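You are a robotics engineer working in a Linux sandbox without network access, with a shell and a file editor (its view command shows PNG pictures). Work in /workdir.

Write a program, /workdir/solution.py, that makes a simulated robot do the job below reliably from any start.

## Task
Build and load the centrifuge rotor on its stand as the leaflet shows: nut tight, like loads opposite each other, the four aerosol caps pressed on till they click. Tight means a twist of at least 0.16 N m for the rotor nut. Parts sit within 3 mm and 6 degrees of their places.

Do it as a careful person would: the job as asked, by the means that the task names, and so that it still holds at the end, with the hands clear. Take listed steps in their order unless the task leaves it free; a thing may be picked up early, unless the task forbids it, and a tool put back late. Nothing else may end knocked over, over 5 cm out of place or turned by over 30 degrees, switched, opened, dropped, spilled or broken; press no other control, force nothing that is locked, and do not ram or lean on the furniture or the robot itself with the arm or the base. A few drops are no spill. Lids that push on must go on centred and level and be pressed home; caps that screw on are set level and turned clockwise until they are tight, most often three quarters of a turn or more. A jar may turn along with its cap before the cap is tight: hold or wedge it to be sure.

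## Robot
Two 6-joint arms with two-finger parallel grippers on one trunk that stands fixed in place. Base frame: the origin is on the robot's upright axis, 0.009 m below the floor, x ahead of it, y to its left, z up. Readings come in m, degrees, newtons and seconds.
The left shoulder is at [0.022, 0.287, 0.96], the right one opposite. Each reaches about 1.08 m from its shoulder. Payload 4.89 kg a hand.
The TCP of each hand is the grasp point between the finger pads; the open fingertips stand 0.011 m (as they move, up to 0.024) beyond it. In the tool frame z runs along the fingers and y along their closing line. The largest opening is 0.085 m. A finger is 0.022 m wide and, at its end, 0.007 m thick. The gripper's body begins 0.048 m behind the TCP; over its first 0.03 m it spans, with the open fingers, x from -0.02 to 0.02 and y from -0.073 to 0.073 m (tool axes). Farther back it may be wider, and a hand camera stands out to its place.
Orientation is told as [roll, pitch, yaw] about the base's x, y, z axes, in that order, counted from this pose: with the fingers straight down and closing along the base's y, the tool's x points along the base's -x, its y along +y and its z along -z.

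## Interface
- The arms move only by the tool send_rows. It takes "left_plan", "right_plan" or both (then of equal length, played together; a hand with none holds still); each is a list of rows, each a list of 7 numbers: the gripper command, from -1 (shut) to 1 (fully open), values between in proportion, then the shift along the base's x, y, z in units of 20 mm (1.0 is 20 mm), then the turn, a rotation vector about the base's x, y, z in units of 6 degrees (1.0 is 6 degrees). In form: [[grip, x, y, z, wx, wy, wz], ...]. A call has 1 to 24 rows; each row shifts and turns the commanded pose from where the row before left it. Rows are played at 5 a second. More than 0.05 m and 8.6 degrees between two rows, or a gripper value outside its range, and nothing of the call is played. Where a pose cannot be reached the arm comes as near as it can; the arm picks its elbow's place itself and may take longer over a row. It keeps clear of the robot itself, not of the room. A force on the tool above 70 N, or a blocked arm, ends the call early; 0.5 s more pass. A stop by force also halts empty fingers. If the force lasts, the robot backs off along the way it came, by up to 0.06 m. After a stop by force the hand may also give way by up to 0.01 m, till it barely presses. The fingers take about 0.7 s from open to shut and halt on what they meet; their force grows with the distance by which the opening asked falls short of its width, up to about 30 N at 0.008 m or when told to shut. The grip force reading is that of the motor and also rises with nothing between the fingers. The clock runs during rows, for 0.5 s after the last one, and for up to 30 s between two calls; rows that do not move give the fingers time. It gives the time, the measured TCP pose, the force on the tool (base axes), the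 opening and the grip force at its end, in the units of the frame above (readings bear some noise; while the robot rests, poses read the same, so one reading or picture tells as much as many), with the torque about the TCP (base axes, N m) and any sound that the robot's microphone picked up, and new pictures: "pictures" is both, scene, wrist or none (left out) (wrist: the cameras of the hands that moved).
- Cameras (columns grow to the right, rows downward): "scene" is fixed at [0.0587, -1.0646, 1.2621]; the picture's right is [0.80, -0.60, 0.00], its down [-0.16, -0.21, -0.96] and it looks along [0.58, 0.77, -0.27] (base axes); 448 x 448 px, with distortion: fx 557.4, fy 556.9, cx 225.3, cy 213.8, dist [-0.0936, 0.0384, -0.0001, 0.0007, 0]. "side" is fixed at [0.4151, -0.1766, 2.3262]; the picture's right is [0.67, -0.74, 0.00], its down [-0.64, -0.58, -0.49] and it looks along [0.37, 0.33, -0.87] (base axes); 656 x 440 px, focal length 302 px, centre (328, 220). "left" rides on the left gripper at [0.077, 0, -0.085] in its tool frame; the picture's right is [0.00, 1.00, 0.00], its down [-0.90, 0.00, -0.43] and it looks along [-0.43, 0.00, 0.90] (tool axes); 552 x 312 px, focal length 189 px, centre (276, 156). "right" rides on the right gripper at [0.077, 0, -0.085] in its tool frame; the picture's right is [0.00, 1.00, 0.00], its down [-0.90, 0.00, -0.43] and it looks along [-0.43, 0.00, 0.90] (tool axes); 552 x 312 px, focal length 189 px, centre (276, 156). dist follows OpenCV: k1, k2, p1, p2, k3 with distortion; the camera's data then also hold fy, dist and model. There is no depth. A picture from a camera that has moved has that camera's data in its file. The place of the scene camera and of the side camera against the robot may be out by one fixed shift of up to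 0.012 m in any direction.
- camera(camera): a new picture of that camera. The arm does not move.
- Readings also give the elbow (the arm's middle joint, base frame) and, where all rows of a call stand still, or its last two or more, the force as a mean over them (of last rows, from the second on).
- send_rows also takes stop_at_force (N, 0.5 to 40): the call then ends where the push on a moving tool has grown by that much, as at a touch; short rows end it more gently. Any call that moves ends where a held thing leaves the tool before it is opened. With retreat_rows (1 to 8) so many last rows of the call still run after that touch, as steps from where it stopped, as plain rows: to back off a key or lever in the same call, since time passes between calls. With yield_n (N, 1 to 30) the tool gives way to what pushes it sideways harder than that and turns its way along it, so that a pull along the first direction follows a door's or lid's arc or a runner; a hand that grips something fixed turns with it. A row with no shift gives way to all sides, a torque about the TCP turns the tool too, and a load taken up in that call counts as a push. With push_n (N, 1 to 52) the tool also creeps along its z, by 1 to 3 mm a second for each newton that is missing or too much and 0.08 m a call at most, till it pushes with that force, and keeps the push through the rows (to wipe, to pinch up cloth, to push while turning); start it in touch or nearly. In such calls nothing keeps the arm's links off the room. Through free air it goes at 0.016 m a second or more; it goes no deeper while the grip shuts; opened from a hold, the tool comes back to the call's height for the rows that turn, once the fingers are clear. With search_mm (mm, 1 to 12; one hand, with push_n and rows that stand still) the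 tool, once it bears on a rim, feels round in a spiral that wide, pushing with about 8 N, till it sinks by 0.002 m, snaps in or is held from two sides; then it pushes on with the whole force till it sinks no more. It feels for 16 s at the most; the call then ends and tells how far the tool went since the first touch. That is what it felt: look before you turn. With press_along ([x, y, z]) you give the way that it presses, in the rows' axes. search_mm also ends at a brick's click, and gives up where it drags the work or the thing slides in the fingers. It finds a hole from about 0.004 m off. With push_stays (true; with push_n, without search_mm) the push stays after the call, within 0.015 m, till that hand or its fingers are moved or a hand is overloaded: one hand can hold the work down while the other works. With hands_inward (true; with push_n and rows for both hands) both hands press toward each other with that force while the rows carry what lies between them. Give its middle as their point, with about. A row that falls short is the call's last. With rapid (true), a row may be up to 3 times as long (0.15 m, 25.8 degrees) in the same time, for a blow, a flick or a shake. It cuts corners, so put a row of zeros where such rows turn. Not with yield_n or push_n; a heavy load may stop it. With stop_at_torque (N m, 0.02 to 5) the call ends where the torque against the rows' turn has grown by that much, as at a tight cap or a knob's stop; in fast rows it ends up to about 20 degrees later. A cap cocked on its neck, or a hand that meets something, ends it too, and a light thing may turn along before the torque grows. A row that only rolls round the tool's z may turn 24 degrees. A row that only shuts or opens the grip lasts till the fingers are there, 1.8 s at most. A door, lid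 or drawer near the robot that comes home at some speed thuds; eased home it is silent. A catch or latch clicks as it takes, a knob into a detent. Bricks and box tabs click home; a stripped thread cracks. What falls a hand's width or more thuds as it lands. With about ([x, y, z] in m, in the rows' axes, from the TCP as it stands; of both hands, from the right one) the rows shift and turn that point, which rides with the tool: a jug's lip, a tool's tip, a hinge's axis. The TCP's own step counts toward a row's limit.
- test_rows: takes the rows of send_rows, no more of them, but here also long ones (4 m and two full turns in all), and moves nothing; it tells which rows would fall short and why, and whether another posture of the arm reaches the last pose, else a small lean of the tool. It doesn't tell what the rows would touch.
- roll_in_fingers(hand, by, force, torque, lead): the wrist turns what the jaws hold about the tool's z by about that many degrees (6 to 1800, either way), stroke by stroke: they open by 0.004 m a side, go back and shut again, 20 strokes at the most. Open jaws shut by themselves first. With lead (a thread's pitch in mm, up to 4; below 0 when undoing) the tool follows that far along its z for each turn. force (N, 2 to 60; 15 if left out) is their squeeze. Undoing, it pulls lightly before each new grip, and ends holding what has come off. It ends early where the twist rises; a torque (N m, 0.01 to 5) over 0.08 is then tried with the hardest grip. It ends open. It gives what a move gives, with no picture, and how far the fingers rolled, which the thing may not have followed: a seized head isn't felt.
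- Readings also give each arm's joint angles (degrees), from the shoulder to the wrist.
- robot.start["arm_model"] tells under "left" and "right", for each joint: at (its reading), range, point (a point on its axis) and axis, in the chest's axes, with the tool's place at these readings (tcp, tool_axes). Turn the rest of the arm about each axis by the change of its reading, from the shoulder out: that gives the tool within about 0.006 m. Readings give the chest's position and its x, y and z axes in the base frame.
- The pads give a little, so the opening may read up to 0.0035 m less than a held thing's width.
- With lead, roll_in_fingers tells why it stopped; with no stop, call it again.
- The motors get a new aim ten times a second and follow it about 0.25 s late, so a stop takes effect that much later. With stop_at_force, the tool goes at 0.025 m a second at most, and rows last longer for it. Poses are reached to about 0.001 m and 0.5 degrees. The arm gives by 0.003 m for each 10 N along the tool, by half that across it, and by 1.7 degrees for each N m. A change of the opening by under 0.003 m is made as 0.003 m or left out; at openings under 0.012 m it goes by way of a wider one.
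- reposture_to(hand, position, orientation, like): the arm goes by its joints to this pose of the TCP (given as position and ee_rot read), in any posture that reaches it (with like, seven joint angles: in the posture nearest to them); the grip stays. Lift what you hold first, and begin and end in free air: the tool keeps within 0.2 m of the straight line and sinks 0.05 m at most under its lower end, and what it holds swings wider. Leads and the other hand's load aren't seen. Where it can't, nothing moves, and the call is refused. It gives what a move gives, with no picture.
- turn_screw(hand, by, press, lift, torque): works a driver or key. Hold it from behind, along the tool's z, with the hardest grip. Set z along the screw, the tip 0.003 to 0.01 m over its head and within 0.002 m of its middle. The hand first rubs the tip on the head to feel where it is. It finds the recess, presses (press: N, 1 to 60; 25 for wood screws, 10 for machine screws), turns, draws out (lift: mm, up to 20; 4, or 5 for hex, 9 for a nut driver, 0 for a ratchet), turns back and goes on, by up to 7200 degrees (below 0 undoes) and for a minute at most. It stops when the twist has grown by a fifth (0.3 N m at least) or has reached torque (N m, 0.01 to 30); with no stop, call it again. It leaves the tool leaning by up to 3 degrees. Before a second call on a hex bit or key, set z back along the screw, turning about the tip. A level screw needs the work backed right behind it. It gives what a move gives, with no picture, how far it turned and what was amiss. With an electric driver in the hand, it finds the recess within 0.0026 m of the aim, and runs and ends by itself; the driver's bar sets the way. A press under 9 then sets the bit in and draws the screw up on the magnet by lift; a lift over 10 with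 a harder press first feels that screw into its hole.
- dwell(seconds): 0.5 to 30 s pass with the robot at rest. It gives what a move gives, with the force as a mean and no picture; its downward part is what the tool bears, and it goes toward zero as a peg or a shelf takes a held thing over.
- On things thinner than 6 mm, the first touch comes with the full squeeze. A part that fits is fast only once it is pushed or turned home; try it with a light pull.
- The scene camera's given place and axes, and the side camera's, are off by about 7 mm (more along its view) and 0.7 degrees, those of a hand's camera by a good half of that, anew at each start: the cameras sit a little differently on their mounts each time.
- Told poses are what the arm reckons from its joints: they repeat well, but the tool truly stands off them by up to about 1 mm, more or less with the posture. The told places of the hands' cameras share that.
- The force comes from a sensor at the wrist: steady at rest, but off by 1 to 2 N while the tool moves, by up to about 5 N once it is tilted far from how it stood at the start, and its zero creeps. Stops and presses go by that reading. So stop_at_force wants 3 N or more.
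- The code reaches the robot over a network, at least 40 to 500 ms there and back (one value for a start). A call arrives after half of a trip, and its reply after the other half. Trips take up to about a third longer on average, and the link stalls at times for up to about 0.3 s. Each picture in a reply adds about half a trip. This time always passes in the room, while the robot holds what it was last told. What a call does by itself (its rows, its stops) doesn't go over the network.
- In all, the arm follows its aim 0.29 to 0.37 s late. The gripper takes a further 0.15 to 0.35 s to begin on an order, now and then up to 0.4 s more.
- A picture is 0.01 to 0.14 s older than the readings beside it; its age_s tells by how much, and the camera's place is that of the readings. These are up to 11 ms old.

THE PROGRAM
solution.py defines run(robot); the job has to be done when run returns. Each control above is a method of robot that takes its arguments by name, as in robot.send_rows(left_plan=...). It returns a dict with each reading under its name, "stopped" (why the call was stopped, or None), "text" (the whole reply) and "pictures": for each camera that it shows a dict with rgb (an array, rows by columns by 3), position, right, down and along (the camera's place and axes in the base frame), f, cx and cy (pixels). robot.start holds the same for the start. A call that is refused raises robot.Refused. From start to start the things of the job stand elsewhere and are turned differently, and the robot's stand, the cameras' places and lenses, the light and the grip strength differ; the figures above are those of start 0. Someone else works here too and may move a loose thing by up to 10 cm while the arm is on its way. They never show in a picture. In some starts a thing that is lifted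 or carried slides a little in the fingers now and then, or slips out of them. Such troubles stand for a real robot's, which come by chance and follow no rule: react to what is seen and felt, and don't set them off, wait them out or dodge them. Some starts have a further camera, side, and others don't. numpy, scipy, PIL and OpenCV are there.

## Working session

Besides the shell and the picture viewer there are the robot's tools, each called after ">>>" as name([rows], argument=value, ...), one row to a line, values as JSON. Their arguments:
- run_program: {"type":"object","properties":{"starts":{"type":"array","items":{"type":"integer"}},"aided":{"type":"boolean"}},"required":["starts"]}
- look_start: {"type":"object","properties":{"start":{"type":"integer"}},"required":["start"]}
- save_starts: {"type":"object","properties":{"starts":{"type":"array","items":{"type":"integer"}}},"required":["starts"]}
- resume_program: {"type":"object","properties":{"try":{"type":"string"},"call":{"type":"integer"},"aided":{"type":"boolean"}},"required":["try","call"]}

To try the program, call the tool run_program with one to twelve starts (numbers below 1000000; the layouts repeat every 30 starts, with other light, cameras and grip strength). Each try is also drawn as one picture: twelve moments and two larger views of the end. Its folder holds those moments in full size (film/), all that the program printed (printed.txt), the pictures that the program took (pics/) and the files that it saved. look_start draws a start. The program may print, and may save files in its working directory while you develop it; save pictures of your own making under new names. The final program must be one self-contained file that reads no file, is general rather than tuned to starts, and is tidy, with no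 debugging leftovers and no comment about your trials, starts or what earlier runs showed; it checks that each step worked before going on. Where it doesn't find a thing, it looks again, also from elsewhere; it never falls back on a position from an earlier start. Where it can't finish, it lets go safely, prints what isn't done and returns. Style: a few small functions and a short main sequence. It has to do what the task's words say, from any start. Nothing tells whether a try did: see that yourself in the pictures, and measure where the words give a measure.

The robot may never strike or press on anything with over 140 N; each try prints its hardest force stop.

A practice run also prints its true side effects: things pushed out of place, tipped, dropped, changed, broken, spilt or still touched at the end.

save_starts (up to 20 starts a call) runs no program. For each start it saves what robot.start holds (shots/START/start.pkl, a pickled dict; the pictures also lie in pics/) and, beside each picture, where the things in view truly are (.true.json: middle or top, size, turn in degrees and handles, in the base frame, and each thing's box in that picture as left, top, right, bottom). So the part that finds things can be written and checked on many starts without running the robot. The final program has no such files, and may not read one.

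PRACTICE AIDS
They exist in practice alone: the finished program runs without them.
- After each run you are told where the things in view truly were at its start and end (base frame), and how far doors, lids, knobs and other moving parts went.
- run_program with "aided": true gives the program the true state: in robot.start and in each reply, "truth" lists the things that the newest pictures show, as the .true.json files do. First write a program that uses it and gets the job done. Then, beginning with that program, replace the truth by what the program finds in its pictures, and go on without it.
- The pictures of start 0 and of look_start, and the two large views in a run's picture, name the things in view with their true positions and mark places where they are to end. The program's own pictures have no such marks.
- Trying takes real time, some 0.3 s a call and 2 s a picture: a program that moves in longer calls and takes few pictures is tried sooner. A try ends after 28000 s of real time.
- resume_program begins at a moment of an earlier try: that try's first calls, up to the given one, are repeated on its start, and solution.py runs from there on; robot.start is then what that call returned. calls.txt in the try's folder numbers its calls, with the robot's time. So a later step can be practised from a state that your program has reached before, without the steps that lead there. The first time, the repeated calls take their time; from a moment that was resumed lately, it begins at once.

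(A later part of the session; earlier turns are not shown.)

```bash
cd /workdir; ls dev dev/src runs; wc -l dev/src/*.py; cat dev/build.sh dev/pre.py
```

```text
dev:
base.py
bench1.pkl
bench24.pkl
bench3.pkl
bench6.pkl
bench8.pkl
bench9.pkl
build.sh
cal1.py
calR.npy
ex1.py
ex2.py
ex3.py
ex4.py
ex5.py
g1.py
g2.py
g3.py
geo.py
harness.py
pre.py
show.py
sol.py
src
summ.py
t2.py
t_find.py
t_plan.py
vis.py

dev/src:
1_geometry.py
2_parts.py
3_vision.py
4_find.py
5_arm.py
6_plan.py
7_bench.py

runs:
003_start3
004_start0
005_start0
006_start0
007_start0
008_start1
008_start24
008_start3
008_start6
008_start8
008_start9
  138 dev/src/1_geometry.py
  109 dev/src/2_parts.py
  191 dev/src/3_vision.py
  141 dev/src/4_find.py
  112 dev/src/5_arm.py
  183 dev/src/6_plan.py
  114 dev/src/7_bench.py
  988 total
#!/bin/bash
# build.sh dev|final [extra files]
cd /workdir/dev
if [ "$1" = final ]; then cat src/*.py | grep -v '#DEV$' > /workdir/solution.py; exit; fi
shift
cat pre.py src/*.py > sol.py
cat sol.py harness.py "$@" > /workdir/solution.py
import os
for _k in ("OMP_NUM_THREADS", "OPENBLAS_NUM_THREADS"): os.environ[_k] = "1"
import numpy as np, time, pickle, cv2
cv2.setNumThreads(1)
LOG = [None]
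CLOCK = [0.0]
def note(*a):
    s = " ".join(np.array2string(x * (1000 if abs(x).max(initial=0) < 2 else 1), precision=1, suppress_small=True, max_line_width=200) if isinstance(x, np.ndarray) else (f"{x:.3g}" if isinstance(x, (float, np.floating)) else str(x)) for x in a)
    if LOG[0] is None: print(s)
    elif LOG[0]: LOG[0].write(f"{CLOCK[0]:.0f}s cpu{time.process_time():.0f} {s}\n"); LOG[0].flush()
```

```bash
cd /workdir/dev/src; cat 1_*.py 2_*.py 3_*.py
```

```text
"""Builds and loads a swing-out centrifuge rotor.

The hand cameras find each part by fitting its edge model to their pictures. A small planner picks
hand, grasp and path, and sets a part down in between where one grasp won't do. Places are 4 x 4
poses in the bench frame: the base frame, raised so that the bench top is at z = 0.
"""
from collections import namedtuple
from functools import cached_property, lru_cache
from itertools import product

import cv2
import numpy as np
from numpy.linalg import inv, norm
from scipy.spatial.transform import Rotation

X, Y, Z = np.eye(3)
MM = 0.001


# ---------------------------------------------------------------- geometry

def shift(p):
    T = np.eye(4)
    T[:3, 3] = p
    return T


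def nudge(x):
    """Pose from a shift and a rotation vector."""
    T = shift(x[:3])
    T[:3, :3] = cv2.Rodrigues(np.array(x[3:6], float))[0]
    return T


def turn(axis, degrees):
    return nudge([0, 0, 0, *(axis * np.radians(degrees))])


def gap(A, B):
    """Shift and rotation vector (degrees) that take pose A to pose B."""
    return B[:3, 3] - A[:3, 3], Rotation.from_matrix(B[:3, :3] @ A[:3, :3].T).as_rotvec(degrees=True)


def apply(T, points):
    return points @ T[:3, :3].T + T[:3, 3]


def apply_each(poses, points):
    return points @ poses[:, :3, :3].transpose(0, 2, 1) + poses[:, None, :3, 3]


def unit(v):
    return v / (norm(v, axis=-1, keepdims=True) + 1e-12)


def dot(a, b):
    return (a * b).sum(-1)


def grid(*axes):
    return np.stack(np.meshgrid(*axes, indexing="ij"), -1).reshape(-1, len(axes)).astype(float)


class Prism:
    """Convex prism (given in mm) as edge samples and bounding planes; without a top, a drawn line."""

    def __init__(self, outline, foot, top=None, at=np.eye(4)):
        a = np.c_[outline, np.zeros(len(outline))] * MM
        b, up = np.roll(a, -1, 0), np.tile(Z, (len(a), 1))
        side, low = unit(np.cross(b - a, Z)), foot * MM * Z
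        self.solid = top is not None
        edges = [(a + low, b + low, up, up, True)]
        if self.solid:
            high = top * MM * Z
            edges = [(a + low, b + low, side, -up, True), (a + high, b + high, side, up, True),
                     (a + low, a + high, side, np.roll(side, 1, 0), len(a) < 9)]
            normals = np.r_[side, [Z, -Z]] @ at[:3, :3].T
            self.planes = np.c_[normals, np.r_[dot(side, a), high[2], -low[2]] + normals @ at[:3, 3]]
        rows = [(p + t * (q - p), unit(q - p), m, n, np.full(3, sharp))
                for *ends, sharp in edges for p, q, m, n in zip(*ends)
                for t in np.linspace(0, 1, 2 * int(norm(q - p) / 0.002 + 1) + 1)[1::2]]
        self.samples = np.array(rows)
        self.samples[:, :4] = self.samples[:, :4] @ at[:3, :3].T
        self.samples[:, 0] += at[:3, 3]


def box(size_x, size_y, foot, top=None, x=0.0, y=0.0, **kw):
    corners = np.array([[-1, -1], [1, -1], [1, 1], [-1, 1]])
    return Prism(corners * [size_x / 2, size_y / 2] + [x, y], foot, top, **kw)


def disc(diameter, foot, top=None, y=0.0, **kw):
    n = 4 * round(3 + diameter / 12)
    t = np.arange(n) * 2 * np.pi / n
    radius = diameter / 2 / np.cos(np.pi / n) ** 0.7
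    return Prism(radius * np.c_[np.cos(t), np.sin(t)] + [0, y], foot, top, **kw)


class Shape:
    """Union of prisms."""

    def __init__(self, *prisms):
        planes = [p.planes for p in prisms if p.solid]
        self.planes = np.concatenate(planes).astype(np.float32)
        self.firsts = np.cumsum([0] + [len(p) for p in planes[:-1]])
        samples = np.random.default_rng(0).permutation(np.concatenate([p.samples for p in prisms]))
        p, _, m, n, sharp = samples.transpose(1, 0, 2)
        filled = sum(self.distance(p + 2e-4 * d) < -1e-5 for d in (m + n, m - n, n - m))
        real = np.where(sharp[:, 0] > 0, filled % 2 == 0, filled == 0)
        self.points, self.tangents, self.face_a, self.face_b, sharp = samples[real].transpose(1, 0, 2)
        self.sharp = sharp[:, 0] > 0
        self.centre = (p.min(0) + p.max(0)) / 2
        self.radius = norm(p - self.centre, axis=1).max()

    def heights(self, points):
        return points.astype(np.float32) @ self.planes[:, :3].T - self.planes[:, 3]

    def distance(self, points):
        return np.maximum.reduceat(self.heights(points), self.firsts, -1).min(-1)

    def hides(self, points, eye):
        """For each point, whether the shape lies between it and the eye."""
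        ray = unit(points - eye)
        hidden = norm(self.centre - eye - ray * (ray @ (self.centre - eye))[:, None], axis=1) < self.radius
        if hidden.any():
            a, b = self.heights(points[hidden]) + 2e-4, self.heights(eye) + 2e-4
            t = a / np.where(a == b, 1e-9, a - b)
            enter = np.maximum.reduceat(np.where(a >= b, t, 0), self.firsts, 1)
            leave = np.minimum.reduceat(np.where(a < b, t, 1), self.firsts, 1)
            hidden[hidden] = (enter < leave).any(1)
        return hidden

    def facing(self, eye):
        """Indices of the samples on edges and outlines that are turned to the eye."""
        a, b = dot(eye - self.points, self.face_a) > 0, dot(eye - self.points, self.face_b) > 0
        return np.flatnonzero(np.where(self.sharp, a | b, a ^ b))


# ---------------------------------------------------------------- the parts

class Kind:
    """A sort of part. Its frame has z up through its middle, with the origin at its foot.

    folds: order of its symmetry about z (0: round); paint: half widths and height range (mm) of the
    piece that has its colour; widths: across x and y where it is gripped; depth: how far below its
    top the fingers reach; short: how far above its seat the fingers have to let it go.
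    """

    def __init__(self, name, shape, colour, paint, folds, widths=(), depth=0, short=0, foot=0):
        self.name, self.shape, self.colour, self.folds = name, shape, colour, folds
        self.widths, self.depth, self.short = np.array(widths) * MM, depth * MM, short * MM
        self.height = 2 * shape.centre[2]
        x, y, low, high = np.array(paint) * MM
        self.paint = grid([-x, 0, x], [-y, 0, y], [low, (low + high) / 2, high])
        self.upright = shift(foot * MM * Z)

    def resting(self, R):
        """The pose in which it lies on the bench when turned by R, its middle over the origin."""
        middle = apply(R, self.shape.centre)
        return shift([-middle[0], -middle[1], -apply(R, self.shape.points)[:, 2].min()]) @ R

    @cached_property
    def rests(self):
        """The ways it can lie, the usual one first."""
        if self in (STAND, CROSS):
            return [self.upright]
        flat, edge, over = (self.resting(R) for R in (turn(Y, 90), turn(X, 90), turn(Y, 180)))
        if self in TUBES:
            return [self.upright, self.resting(turn(Y, 89))]
        if self is NUT:
            return [self.upright, flat]
        return [flat, self.upright, edge] if self is CAP else [self.upright, flat, edge, over]


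def cross_shape():
    outlines = ([(34.7, 0), (67.5, 0), (67.5, 18.4), (64.7, 22), (34.7, 22)],
                [(67.5, 0), (76.6, 0), (76.6, 11), (67.5, 11)],
                [(76.6, 0), (87.8, 0), (87.8, 22), (79.4, 22), (76.6, 18.4)])
    prongs = [Prism(outline, -3.7, 3.7, at=turn(Z, angle) @ shift(side * MM * Y) @ turn(X, 90))
              for angle, side, outline in product((0, 90, 180, 270), (-31, 31), outlines)]
    return Shape(disc(33.7, 22, 46), disc(8.2, 46), box(69.4, 69.4, 0, 22), *prongs)


def adapter_kind(colour, bore, places):
    shape = Shape(box(28.7, 44.7, 2.7, 83), box(22, 38, 0, 2.7), *(disc(bore, 83, y=y) for y in places))
    return Kind(colour + " adapter", shape, colour, (11, 19, 8, 70), 2, (28.7, 44.7), depth=18, short=7.5)


def tube_kind(colour, body, head, neck, length):
    shape = Shape(disc(head, neck, length), disc(body, body / 3, neck), disc(body / 2, 0, body / 3))
    paint = (head / 4, head / 4, neck + 4, length - 3)
    return Kind(colour + " tube", shape, colour, paint, 0, (head, head), depth=20, foot=4)


PIVOT = shift(52.3 * MM * Z)
STAND = Kind("stand", Shape(disc(214.7, 0, 11), disc(200, 11, 13.4), disc(34, 13.4, 50), box(14, 14, 50, 63.2),
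                            disc(7.8, 63.2, 109.5)), "grey", (62, 62, 11, 13), 4)
CROSS = Kind("cross", cross_shape(), "black", (27, 27, 8, 20), 4, (35, 35), depth=20)
NUT = Kind("nut", Shape(disc(32.8, 0, 20.5), disc(21.7, 20.5), disc(8, 20.5)), "blue", (9, 9, 6, 18), 0,
           (33.5, 33.5), depth=17)
BUCKET = Kind("bucket", Shape(box(35.3, 51.2, 0, 74), box(30.5, 46.8, 74), box(41.6, 58, 62.5, 66.4),
                              disc(8, -34.8, 34.8, at=PIVOT @ turn(X, 90))),
              "grey", (13, 20, 10, 70), 2, (41.6, 58), depth=16, short=3.5)
YELLOW_ADAPTER, RED_ADAPTER = ADAPTERS = adapter_kind("yellow", 13.9, (-11.5, 11.5)), adapter_kind("red", 17, (0,))
YELLOW_TUBE, RED_TUBE = TUBES = tube_kind("yellow", 13.3, 16.3, 65.5, 84), tube_kind("red", 16.4, 19.3, 89.4, 109)
CAP = Kind("cap", Shape(box(42.1, 58, 0, 69)), "clear", (14, 22, 8, 61), 2, (42, 58), depth=28)
RACK = Kind("rack", Shape(box(250, 34, 0, 40)), "grey", (0, 0, 0, 0), 2)
STOCK = {STAND: 1, CROSS: 1, YELLOW_ADAPTER: 2, RED_ADAPTER: 2, YELLOW_TUBE: 4, RED_TUBE: 2, NUT: 1, BUCKET: 4, CAP: 4}


class Part:
    """A thing and where it is; it moves along with its holder, a hand or another part."""

    def __init__(self, kind, T, holder=None):
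        self.kind, self.shape, self.holder = kind, kind.shape, holder
        self.T = T

    @property
    def T(self):
        return self.holder.T @ self.local if self.holder else self.local

    @T.setter
    def T(self, T):
        self.local = inv(self.holder.T) @ T if self.holder else T

    @property
    def middle(self):
        return apply(self.T, self.shape.centre)

    def pass_to(self, holder):
        T, self.holder = self.T, holder
        self.T = T


def fingertip(opening):
    """How far beyond the TCP the fingers end."""
    return -0.031 + 0.055 * np.sqrt(1 - ((opening / 2 - 0.0052) / 0.057) ** 2)


@lru_cache(None)
def gripper_shape(opening_mm):
    """What of the gripper may block its camera's view, in the tool frame."""
    tip, half = fingertip(opening_mm * MM) / MM, opening_mm / 2
    pieces = [(24, 10, tip - 40, tip + 1, 4), (24, 18, tip - 45, tip - 12, 8), (42, 56, -100, tip - 40, 8)]
    return Shape(box(42, 80, -140, -47), *(box(*size, y=s * (half + y)) for *size, y in pieces for s in (-1, 1)))


# ---------------------------------------------------------------- pictures

class View:
    """A hand camera's picture, with its edge and colour maps."""

    def __init__(self, arm, picture):
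        self.arm, self.rgb = arm, picture["rgb"]
        self.f, self.centre = picture["f"], np.array([picture["cx"], picture["cy"]]) - 0.5
        self.told = shift(picture["position"])
        self.told[:3, :3] = Rotation.from_matrix(np.c_[picture["right"], picture["down"], picture["along"]]).as_matrix()
        self.gripper, self.tool = gripper_shape(round(arm.opening / MM)), arm.told

    @property
    def T(self):
        return shift(-self.arm.origin) @ self.told @ self.arm.mount

    def project(self, points, T=np.eye(4)):
        q = apply(inv(self.T) @ T, points)
        return self.f * q[..., :2] / np.maximum(q[..., 2:], 1e-3) + self.centre

    def inside(self, uv):
        return ((uv > 3) & (uv < np.array(self.rgb.shape[1::-1]) - 4)).all(-1)

    def pixels(self, uv):
        uv = np.clip(uv + 0.5, 0, np.array(self.rgb.shape[1::-1]) - 1).astype(int)
        return uv[..., 1], uv[..., 0]

    def shows(self, points, things=()):
        """Which points are in the picture and hidden neither by the gripper nor by the things."""
        uv, eye = self.project(points), self.T[:3, 3]
        seen = self.inside(uv) & self.unblocked[self.pixels(uv)]
        for thing in things:
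            back = inv(thing.T)
            seen[seen] = ~thing.shape.hides(apply(back, points[seen]), apply(back, eye))
        return seen

    def covered(self, things):
        """The pixels that the things take up."""
        mask = np.zeros(self.rgb.shape[:2], np.uint8)
        for thing in things:
            uv = self.project(thing.shape.points, thing.T)
            if self.inside(uv).any() and abs(uv).max() < 3000:
                cv2.fillConvexPoly(mask, cv2.convexHull(np.round(uv).astype(np.int32)), 1)
        return cv2.dilate(mask, np.ones((5, 5))) > 0

    @cached_property
    def unblocked(self):
        rows, columns = self.rgb.shape[:2]
        vu = grid(np.arange(1, rows, 3), np.arange(1, columns, 3))
        camera = inv(self.tool) @ self.told @ self.arm.mount
        ends = apply(camera, np.c_[(vu[:, ::-1] - self.centre) / self.f, np.ones(len(vu))])
        hidden = self.gripper.hides(ends, camera[:3, 3]).reshape(len(range(1, rows, 3)), -1)
        return cv2.resize(hidden.astype(np.float32), (columns, rows)) < 0.2

    @cached_property
    def lab(self):
        return cv2.GaussianBlur(cv2.cvtColor(self.rgb.astype(np.float32) / 255, cv2.COLOR_RGB2Lab), (0, 0), 0.6)

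    @cached_property
    def slopes(self):
        """For twelve directions, how clearly an edge runs across them at or next to each pixel."""
        gx, gy = (cv2.Sobel(self.lab, -1, *order, scale=1 / 8) for order in ((1, 0), (0, 1)))
        xx, xy, yy = (cv2.GaussianBlur(dot(a, b), (0, 0), 0.6) for a, b in ((gx, gx), (gx, gy), (gy, gy)))
        power, maps = xx + yy + 1e-6, []
        strength = power / (power + 1.5 + 0.5 * cv2.GaussianBlur(power, (0, 0), 3))
        for t in np.arange(12) * np.pi / 12:
            c, s = float(np.cos(t)), float(np.sin(t))
            aligned = (c * c * xx + 2 * c * s * xy + s * s * yy) / power
            maps.append(cv2.GaussianBlur(255 * strength * cv2.pow(aligned, 6), (0, 0), 0.8).astype(np.uint8))
        return np.array(maps)

    @cached_property
    def tint(self):
        """Logarithm of each colour channel over that of the white bench."""
        image = np.log(cv2.GaussianBlur(self.rgb.astype(np.float32), (0, 0), 1) + 8)
        spots = grid(np.arange(0.62, 1.1, 0.012), np.arange(-0.45, 0.45, 0.012), [0])
        bench = image[self.pixels(self.project(spots[self.shows(spots)]))]
        bench = bench if len(bench) > 20 else image[::8, ::8].reshape(-1, 3)
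        return image - np.median(bench[bench.min(1) >= np.median(bench.min(1))], 0)

    @cached_property
    def colours(self):
        r, g, b = self.tint.transpose(2, 0, 1)
        blue = ((b - r > 0.42) & (b - g > 0.24)).astype(np.uint8)
        for contour in cv2.findContours(blue, cv2.RETR_EXTERNAL, cv2.CHAIN_APPROX_SIMPLE)[0]:
            cv2.fillConvexPoly(blue, cv2.convexHull(contour), 1)
        return {"red": (r - g > 0.45) & (g - b < 0.5 * (r - g)), "yellow": (g - b > 0.35) & (r - g < 0.4) & (r > g),
                "blue": blue > 0, "clear": (b - r > 0.12) & (b - r < 0.7) & (b - g > 0.04),
                "black": (g < -0.7) & (abs(g - r) < 0.25), "grey": (g < -0.14) & (abs(b - r) < 0.22)}

    def nearest_edges(self, uv, normals, reach):
        """Offset along each normal to the likeliest edge, and how clear (0 to 1) that edge is."""
        s = np.arange(-np.ceil(reach) - 1.5, np.ceil(reach) + 1.6, 0.5)
        line = (uv[:, None] + s[:, None] * normals[:, None]).astype(np.float32)
        along = (normals[:, None, ::-1] * [1, -1]).astype(np.float32)
        profile = sum(cv2.remap(self.lab, line + k * along, None, cv2.INTER_CUBIC, borderMode=cv2.BORDER_REPLICATE)
                      for k in (-1, 0, 1)) / 3
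        g, s = norm(profile[:, 2:] - profile[:, :-2], axis=2), s[2:-2]
        peaks = g[:, 1:-1] * ((g[:, 1:-1] >= g[:, :-2]) & (g[:, 1:-1] > g[:, 2:]))
        i, k = np.arange(len(uv)), (np.sqrt(peaks) * np.exp(-(s / reach) ** 2)).argmax(1)
        a, b, c = g[i, k], g[i, k + 1], g[i, k + 2]
        offset = s[k] + np.clip((a - c) / (a - 2 * b + c - 1e-6), -1, 1) / 4
        return offset, peaks[i, k] ** 2 / (peaks[i, k] ** 2 + 4)


class Outline:
    """The edge samples of a part that a view should show."""

    def __init__(self, view, part, things=(), most=400):
        self.view, self.part = view, part
        shape, eye = part.shape, apply(inv(part.T), view.T[:3, 3])
        i = shape.facing(eye)[:most]
        i = i[~shape.hides(shape.points[i], eye)]
        seen = view.shows(apply(part.T, shape.points[i]), [t for t in things if t is not part])
        self.points, self.tangents = shape.points[i[seen]], shape.tangents[i[seen]]
        self.share = seen.sum() / max(len(seen), 1)
        self.weight = self.share / max(norm(eye - shape.centre), 0.2) ** 2

    def trace(self):
        """Places in the picture and the normals there."""
        uv, ahead = self.view.project(np.array([self.points, self.points + 1e-4 * self.tangents]), self.part.T)
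        return uv, unit(ahead - uv)[:, ::-1] * [1, -1]

    def likeness(self, offsets):
        """How well it lies on edges after each of these shifts in the picture."""
        uv, normals = self.trace()
        bins = np.round(np.arctan2(normals[:, 1], normals[:, 0]) * 12 / np.pi).astype(int) % 12
        return self.view.slopes[(bins, *self.view.pixels(uv + offsets[:, None]))].mean(1) / 255

    def match(self, reach):
        """Pairs the samples with edges; over a long reach, by sliding the whole outline."""
        uv, self.normals = self.trace()
        if reach > 6:
            offsets = grid(*[np.arange(-reach, reach + 1)] * 2)
            scores = self.likeness(offsets) * (1 - 0.1 * dot(offsets, offsets) / reach ** 2)
            self.targets, self.clarity = uv + offsets[scores.argmax()], np.full(len(uv), scores.max() ** 2)
        else:
            offset, self.clarity = self.view.nearest_edges(uv, self.normals, reach)
            self.targets = uv + offset[:, None] * self.normals

    def misses(self):
        return dot(self.view.project(self.points, self.part.T) - self.targets, self.normals)

    def support(self):
        """The share of it that lies right on an edge."""
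        self.match(1.5)
        return np.mean(self.clarity * (abs(self.misses()) < 0.8))


def outlines(views, parts, things=(), most=400):
    every = (Outline(view, part, things, most) for view in views for part in parts
             if view.inside(view.project(part.shape.points[:40], part.T)).sum() > 4)
    return [o for o in every if o.share > 0.15 and len(o.points) > 8]


def fit(lines, place, spread, reaches):
    """Adjusts the numbers that place() takes, each zero give or take its spread, till the outlines lie on edges."""
    spread = np.asarray(spread, float)
    x, free = np.zeros(len(spread)), np.eye(len(spread))[spread > 0]

    def misses(x):
        place(x * spread)
        return np.concatenate([o.misses() for o in lines])

    for reach in reaches if lines else ():
        for o in lines:
            o.match(reach)
        trust = np.concatenate([o.clarity * min(1, 80 * o.share / len(o.points)) for o in lines])
        r, step = misses(x), np.zeros(len(free))
        J = np.array([misses(x + 1e-3 * e) - r for e in free]).T / 1e-3
        for width in np.array([2, 1.4, 1, 1, 1]) * 0.3 * reach:
            w = trust / (1 + ((r + J @ step) / width) ** 2) ** 2
            step = -np.linalg.solve(J.T @ (J * w[:, None]) + np.eye(len(free)), J.T @ (w * r) + free @ x)
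        x = x + step @ free
        place(x * spread)


def refine(part, lines, frame, spread, reaches=(4, 3, 2, 1.5)):
    """Fits a part's pose; the spread is for shifts along and turns about the axes of the frame."""
    before = inv(frame) @ part.T

    def place(x):
        part.T = frame @ nudge(x) @ before

    fit(lines, place, spread, reaches)


def support(lines):
    return np.average([o.support() for o in lines], weights=[o.weight for o in lines]) if lines else 0.0
```

```bash
cd /workdir/dev/src; cat 4_*.py 5_*.py
```

```text
# ---------------------------------------------------------------- finding the parts

SLIDING = (0.01, 0.01, 0, 0, 0, 0.2)
BENCH_X, BENCH_Y = np.arange(0.5, 1.2, 0.005), np.arange(-0.65, 0.7, 0.005)
FOUND, SURE = 0.42, 0.6


def colour_share(views, kind, T, things=()):
    """How much of the part's painted piece shows its colour."""
    points, hits = apply(T, kind.paint), []
    for view in views:
        hits.extend(view.colours[kind.colour][view.pixels(view.project(points[view.shows(points, things)]))])
    return np.mean(hits) if hits else 0.0


def colour_spots(views, kind, rest, count, things=()):
    """Places over the bench, other than the things', at which the views agree on the kind's colour."""
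    alike = [t for t in things if kind.colour in (t.kind.colour, "grey")]
    paint = apply(rest, kind.paint)
    cells = grid(BENCH_X, BENCH_Y, [paint[:, 2].min(), paint[:, 2].max()])
    votes, voters = np.zeros(len(cells)), np.full(len(cells), 0.3)
    for view in views:
        weight = view.shows(cells) * np.minimum(1, 0.12 / dot(cells - view.T[:3, 3], cells - view.T[:3, 3]))
        pixels = view.pixels(view.project(cells))
        free = ~view.covered(alike)[pixels]
        votes += weight * free * view.colours[kind.colour][pixels]
        voters += weight * np.where(free, 1, 0.4)
    share = (votes / voters).reshape(len(BENCH_X), len(BENCH_Y), 2).prod(2)
    size = max(1.0, np.ptp(paint[:, :2], axis=0).mean() / 0.015)
    core = cv2.GaussianBlur(share, (0, 0), size)
    score = core - 0.8 * cv2.GaussianBlur(share, (0, 0), 2.5 * size)
    i, j = np.nonzero((score == cv2.dilate(score, np.ones((7, 7)))) & (core > 0.12) & (score > 0.04))
    best = np.argsort(-score[i, j])[:count]
    return np.c_[BENCH_X[i], BENCH_Y[j], np.full(len(i), paint[:, 2].mean())][best]


def turned_poses(kind, rest, spot):
    """The part in each of its distinct turns about the upright, with its painted piece at the spot."""
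    standing = abs(rest[2, 2]) > 0.9
    span = (360 / kind.folds if kind.folds else 1) if standing else 180 if kind is CAP else 360
    centred = shift(-apply(rest, kind.paint).mean(0) * [1, 1, 0]) @ rest
    step = 4 if kind is CROSS or kind in TUBES else 10
    return [shift(spot * [1, 1, 0]) @ turn(Z, yaw) @ centred for yaw in np.arange(0, span, step)]


def best_views(views, spot, things, count):
    probes = spot + grid([-0.02, 0.02], [-0.02, 0.02], [-0.005, 0.02])
    worth = [view.shows(probes, things).mean() ** 2 / norm(view.T[:3, 3] - spot) for view in views]
    return [views[i] for i in np.argsort(worth)[::-1][:count] if worth[i] > 0.3 * max(worth)]


def match_at(views, kind, rest, spot, things):
    """The pose near the spot in which the kind fits the pictures best, and a score for it."""
    views = best_views(views, spot, things, 4)
    moves = grid(*[np.arange(-0.018, 0.019, 0.002)] * 2, [0])
    best, part = 0.0, Part(kind, rest)
    for T in turned_poses(kind, rest, spot):
        lines = outlines(views[:3], [Part(kind, T)], most=400 if kind is CROSS else 90)
        scores = sum(o.share * o.likeness(o.view.project(spot + moves) - o.view.project(spot)) for o in lines)
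        scores = scores / (0.3 + sum(o.share for o in lines))
        if np.max(scores) > best:
            best, part.T = scores.max(), shift(moves[scores.argmax()]) @ T
    if not best:
        return 0.0, part
    refine(part, outlines(views, [part], things), shift(part.middle), SLIDING)
    return presence(views, part, things), part


def presence(views, part, things):
    """How surely (0 to 1) the views show the part at its place."""
    others = [t for t in things if t is not part]
    return support(outlines(views, [part], others)) * min(1, 1.4 * colour_share(views, part.kind, part.T, others))


def overlaps(part, things):
    inner = apply(part.T, part.kind.paint)
    return any(t.kind is not RACK and t.shape.distance(apply(inv(t.T), inner)).min() < 0 for t in things)


def find(views, kind, rests, things):
    """The part of this kind that the views show most clearly besides the known things, or None."""
    best, found = FOUND, None
    for rest in rests:
        for spot in colour_spots(views, kind, rest, 10, things):
            score, part = match_at(views, kind, rest, spot, things)
            note("match", kind.name, round(score, 2), part.middle)  #DEV
            if score > best and not overlaps(part, things):
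                best, found = score, part
            if best > SURE:
                break
    return found


def mouth_evidence(views, cap, things):
    """Above zero if the cap is open at its foot: that end shows one blue wall less than the other."""
    ends = []
    for z in (0, CAP.height):
        face = apply(cap.T, grid(np.linspace(-0.013, 0.013, 5), np.linspace(-0.02, 0.02, 7), [z]))
        total = weight = 1e-9
        for view in views:
            ray = face - view.T[:3, 3]
            behind = face - ray * np.clip(face[:, 2] / np.minimum(ray[:, 2], -0.01), -1, 0)[:, None]
            seen = view.shows(behind, [t for t in things if t is not cap])
            if seen.sum() > 8:
                r, _, b = view.tint[view.pixels(view.project(face[seen]))].T
                size = seen.sum() * (abs(ray[17] @ cap.T[:3, 2]) / dot(ray[17], ray[17])) ** 2
                total, weight = total + size * np.median(b - r), weight + size
        ends.append(total / weight)
    note("mouth", np.array(ends))  #DEV
    return ends[1] - ends[0]


def flip(cap):
    cap.T = cap.T @ shift(CAP.height * Z) @ turn(Y, 180)


def rough_match(views, kind, spot):
    """The kind's turn at a spot, from views that don't quite agree with each other yet."""
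    offsets = grid(*[np.arange(-12, 13, 1.5)] * 2)
    views = best_views(views, spot, (), 4)
    return max((Part(kind, T) for T in turned_poses(kind, kind.upright, spot)),
               key=lambda part: sum(o.share * o.likeness(offsets).max()
                                    for o in outlines(views, [part], most=400 if kind is CROSS else 90)))


def calibrate(arms, views, parts, reaches):
    """Fits the cameras' mounts and the bench's height, along with the parts that show them."""
    mounts, origins, poses = [a.mount for a in arms], [a.origin for a in arms], [p.T for p in parts]

    def place(x):
        for arm, mount, origin, change in zip(arms, mounts, origins, x[:18].reshape(2, 9)):
            arm.mount, arm.origin = mount @ nudge(change), origin + change[6:]
        for part, T, (dx, dy, yaw) in zip(parts, poses, x[18:].reshape(-1, 3)):
            part.T = T @ nudge([dx, dy, 0, 0, 0, yaw])

    lines = [o for o in outlines(views, parts, parts, most=250) if o.share > 0.5 and o.weight > 3]
    spread = 2 * (3 * [0.005] + 3 * [0.01] + [2e-4, 2e-4, 0.01]) + len(parts) * [0.01, 0.01, 0.1]
    fit(lines, place, spread, reaches)
    return support(lines)


# ---------------------------------------------------------------- the arms

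DOWN = turn(Y, 180)
UPPER_ARM, FOREARM, WRIST_ASIDE, WRIST_LINK, HAND = 0.425, 0.392, 0.134, 0.1, 0.242
LOWEST, HIGHEST = np.array([-80, -40, 14, -50, 22, -170]), np.array([80, 100, 150, 260, 158, 170])


class Trouble(Exception):
    """A step didn't work."""


class Arm:
    def __init__(self, robot, name):
        self.robot, self.name = robot, name
        self.mirror = np.array([1, 1 if name == "left" else -1, 1])
        self.foot = np.add(robot.start["arm_model"][name]["point"][0], robot.start["chest position"])
        self.mount, self.origin = np.eye(4), np.array([0, 0, 0.74])
        self.read(robot.start)
        self.aim, self.arrivals, self.grip = self.told, 1, 1.0

    def read(self, reply):
        self.reply, self.opening = reply, reply[self.name + "_opening"]
        self.force, self.moment = np.array(reply[self.name + "_force"]), np.array(reply[self.name + "_moment"])
        self.told = shift(reply[self.name + "_position"])
        self.told[:3, :3] = Rotation.from_euler("xyz", reply[self.name + "_ee_rot"], degrees=True).as_matrix()
        self.told = self.told @ DOWN

    @property
    def T(self):
        return shift(-self.origin) @ self.told

    @property
    def shoulder(self):
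        return self.foot - self.origin

    @np.errstate(invalid="ignore")
    def joints(self, poses):
        """Joint angles for tool poses, elbow up; NaN where out of reach."""
        x, z = poses[:, :3, 0] * self.mirror, poses[:, :3, 2] * self.mirror
        wrist = (poses[:, :3, 3] - self.shoulder) * self.mirror - HAND * z
        heading = np.arctan2(wrist[:, 1], wrist[:, 0]) + np.arcsin(WRIST_ASIDE / norm(wrist[:, :2], axis=1))
        out = np.c_[np.cos(heading), np.sin(heading), 0 * heading]
        across = np.cross(Z, out)
        link = unit(np.cross(z, across))
        far, high = dot(wrist - WRIST_LINK * link, out), (wrist - WRIST_LINK * link)[:, 2]
        elbow = np.arccos((far ** 2 + high ** 2 - UPPER_ARM ** 2 - FOREARM ** 2) / (2 * UPPER_ARM * FOREARM))
        lean = np.arctan2(far, high) - np.arctan2(FOREARM * np.sin(elbow), UPPER_ARM + FOREARM * np.cos(elbow))
        pitch = lean + elbow + np.arctan2(link[:, 2], dot(link, out))
        roll = np.arctan2(dot(np.cross(link, x), z), -dot(link, x))
        q = np.degrees(np.c_[-heading, lean, elbow, pitch, np.arccos(-dot(z, across)), roll])
        q[~((q > LOWEST) & (q < HIGHEST)).all(1)] = np.nan
        return q

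    def reaches(self, poses):
        return ~np.isnan(self.joints(np.reshape(poses, (-1, 4, 4)))[:, 0])

    def links(self, q):
        """Tool poses for joint angles, and for each some points along the wrist and forearm."""
        swing, lean, elbow, pitch, yaw, roll = np.radians(q).T[..., None]
        out, across = np.cos(swing) * X - np.sin(swing) * Y, np.sin(swing) * X + np.cos(swing) * Y

        def towards(angle):
            return np.sin(angle) * out + np.cos(angle) * Z

        link, forearm = towards(lean + elbow - pitch + np.pi / 2), towards(lean + elbow)
        corner = UPPER_ARM * towards(lean) + FOREARM * forearm - WRIST_ASIDE * across
        z = -np.cos(yaw) * across + np.sin(yaw) * np.cross(across, link)
        x = -np.cos(roll) * link + np.sin(roll) * np.cross(z, link)
        points = [corner + d * link for d in (-0.025, 0.04)] + [corner + d * across for d in (0.06, 0.15)]
        points += [corner + 0.127 * across - d * forearm for d in (0, 0.07, 0.14, 0.21)]
        poses = np.tile(np.eye(4), (len(q), 1, 1))
        x, z = x * self.mirror, z * self.mirror
        tcp = (corner + WRIST_LINK * link) * self.mirror + HAND * z + self.shoulder
        poses[:, :3] = np.stack([x, np.cross(z, x), z, tcp], 2)
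        return poses, np.stack(points, 1) * self.mirror + self.shoulder

    def send(self, steps, **options):
        """Plays steps (shift, turn in degrees) and keeps track of the commanded pose. True if all were played."""
        rows = [[float(v) for v in (self.grip, *(move / 0.02), *(spin / 6))] for move, spin in steps]
        self.read(self.robot.send_rows(**{self.name + "_plan": rows}, **options))
        for move, spin in steps:
            self.move_aim(move, spin)
        move, spin = gap(self.aim, self.told)
        astray = self.reply["stopped"] or "push_n" in options or norm(move) > 0.003
        self.arrivals = 0 if astray else min(self.arrivals + 1, 5)
        self.move_aim(move / max(self.arrivals, 1), spin / max(self.arrivals, 1))
        return not self.reply["stopped"]

    def move_aim(self, move, spin):
        place = self.aim[:3, 3]
        self.aim = nudge([*(place + move), *np.radians(spin)]) @ shift(-place) @ self.aim

    def follow(self, poses, pace=0.04, **options):
        """Goes through the poses in straight lines. False if something stopped the arm."""
        steps, last = [], shift(-self.origin) @ self.aim
        for pose in poses:
            move, spin = gap(last, pose)
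            count = int(max(norm(move) / pace, norm(spin) / 8.4)) + 1
            steps, last = steps + count * [(move / count, spin / count)], pose
        return all(self.send(steps[i:i + 24], **options) for i in range(0, len(steps), 24))

    def stay(self, rows=1, **options):
        return self.send(rows * [(np.zeros(3), np.zeros(3))], **options)

    def set_opening(self, opening):
        """Takes effect with the next rows."""
        self.grip = min(1.0, opening / 0.0425 - 1)

    def look(self):
        return View(self, self.robot.camera(camera=self.name)["pictures"][self.name])
```

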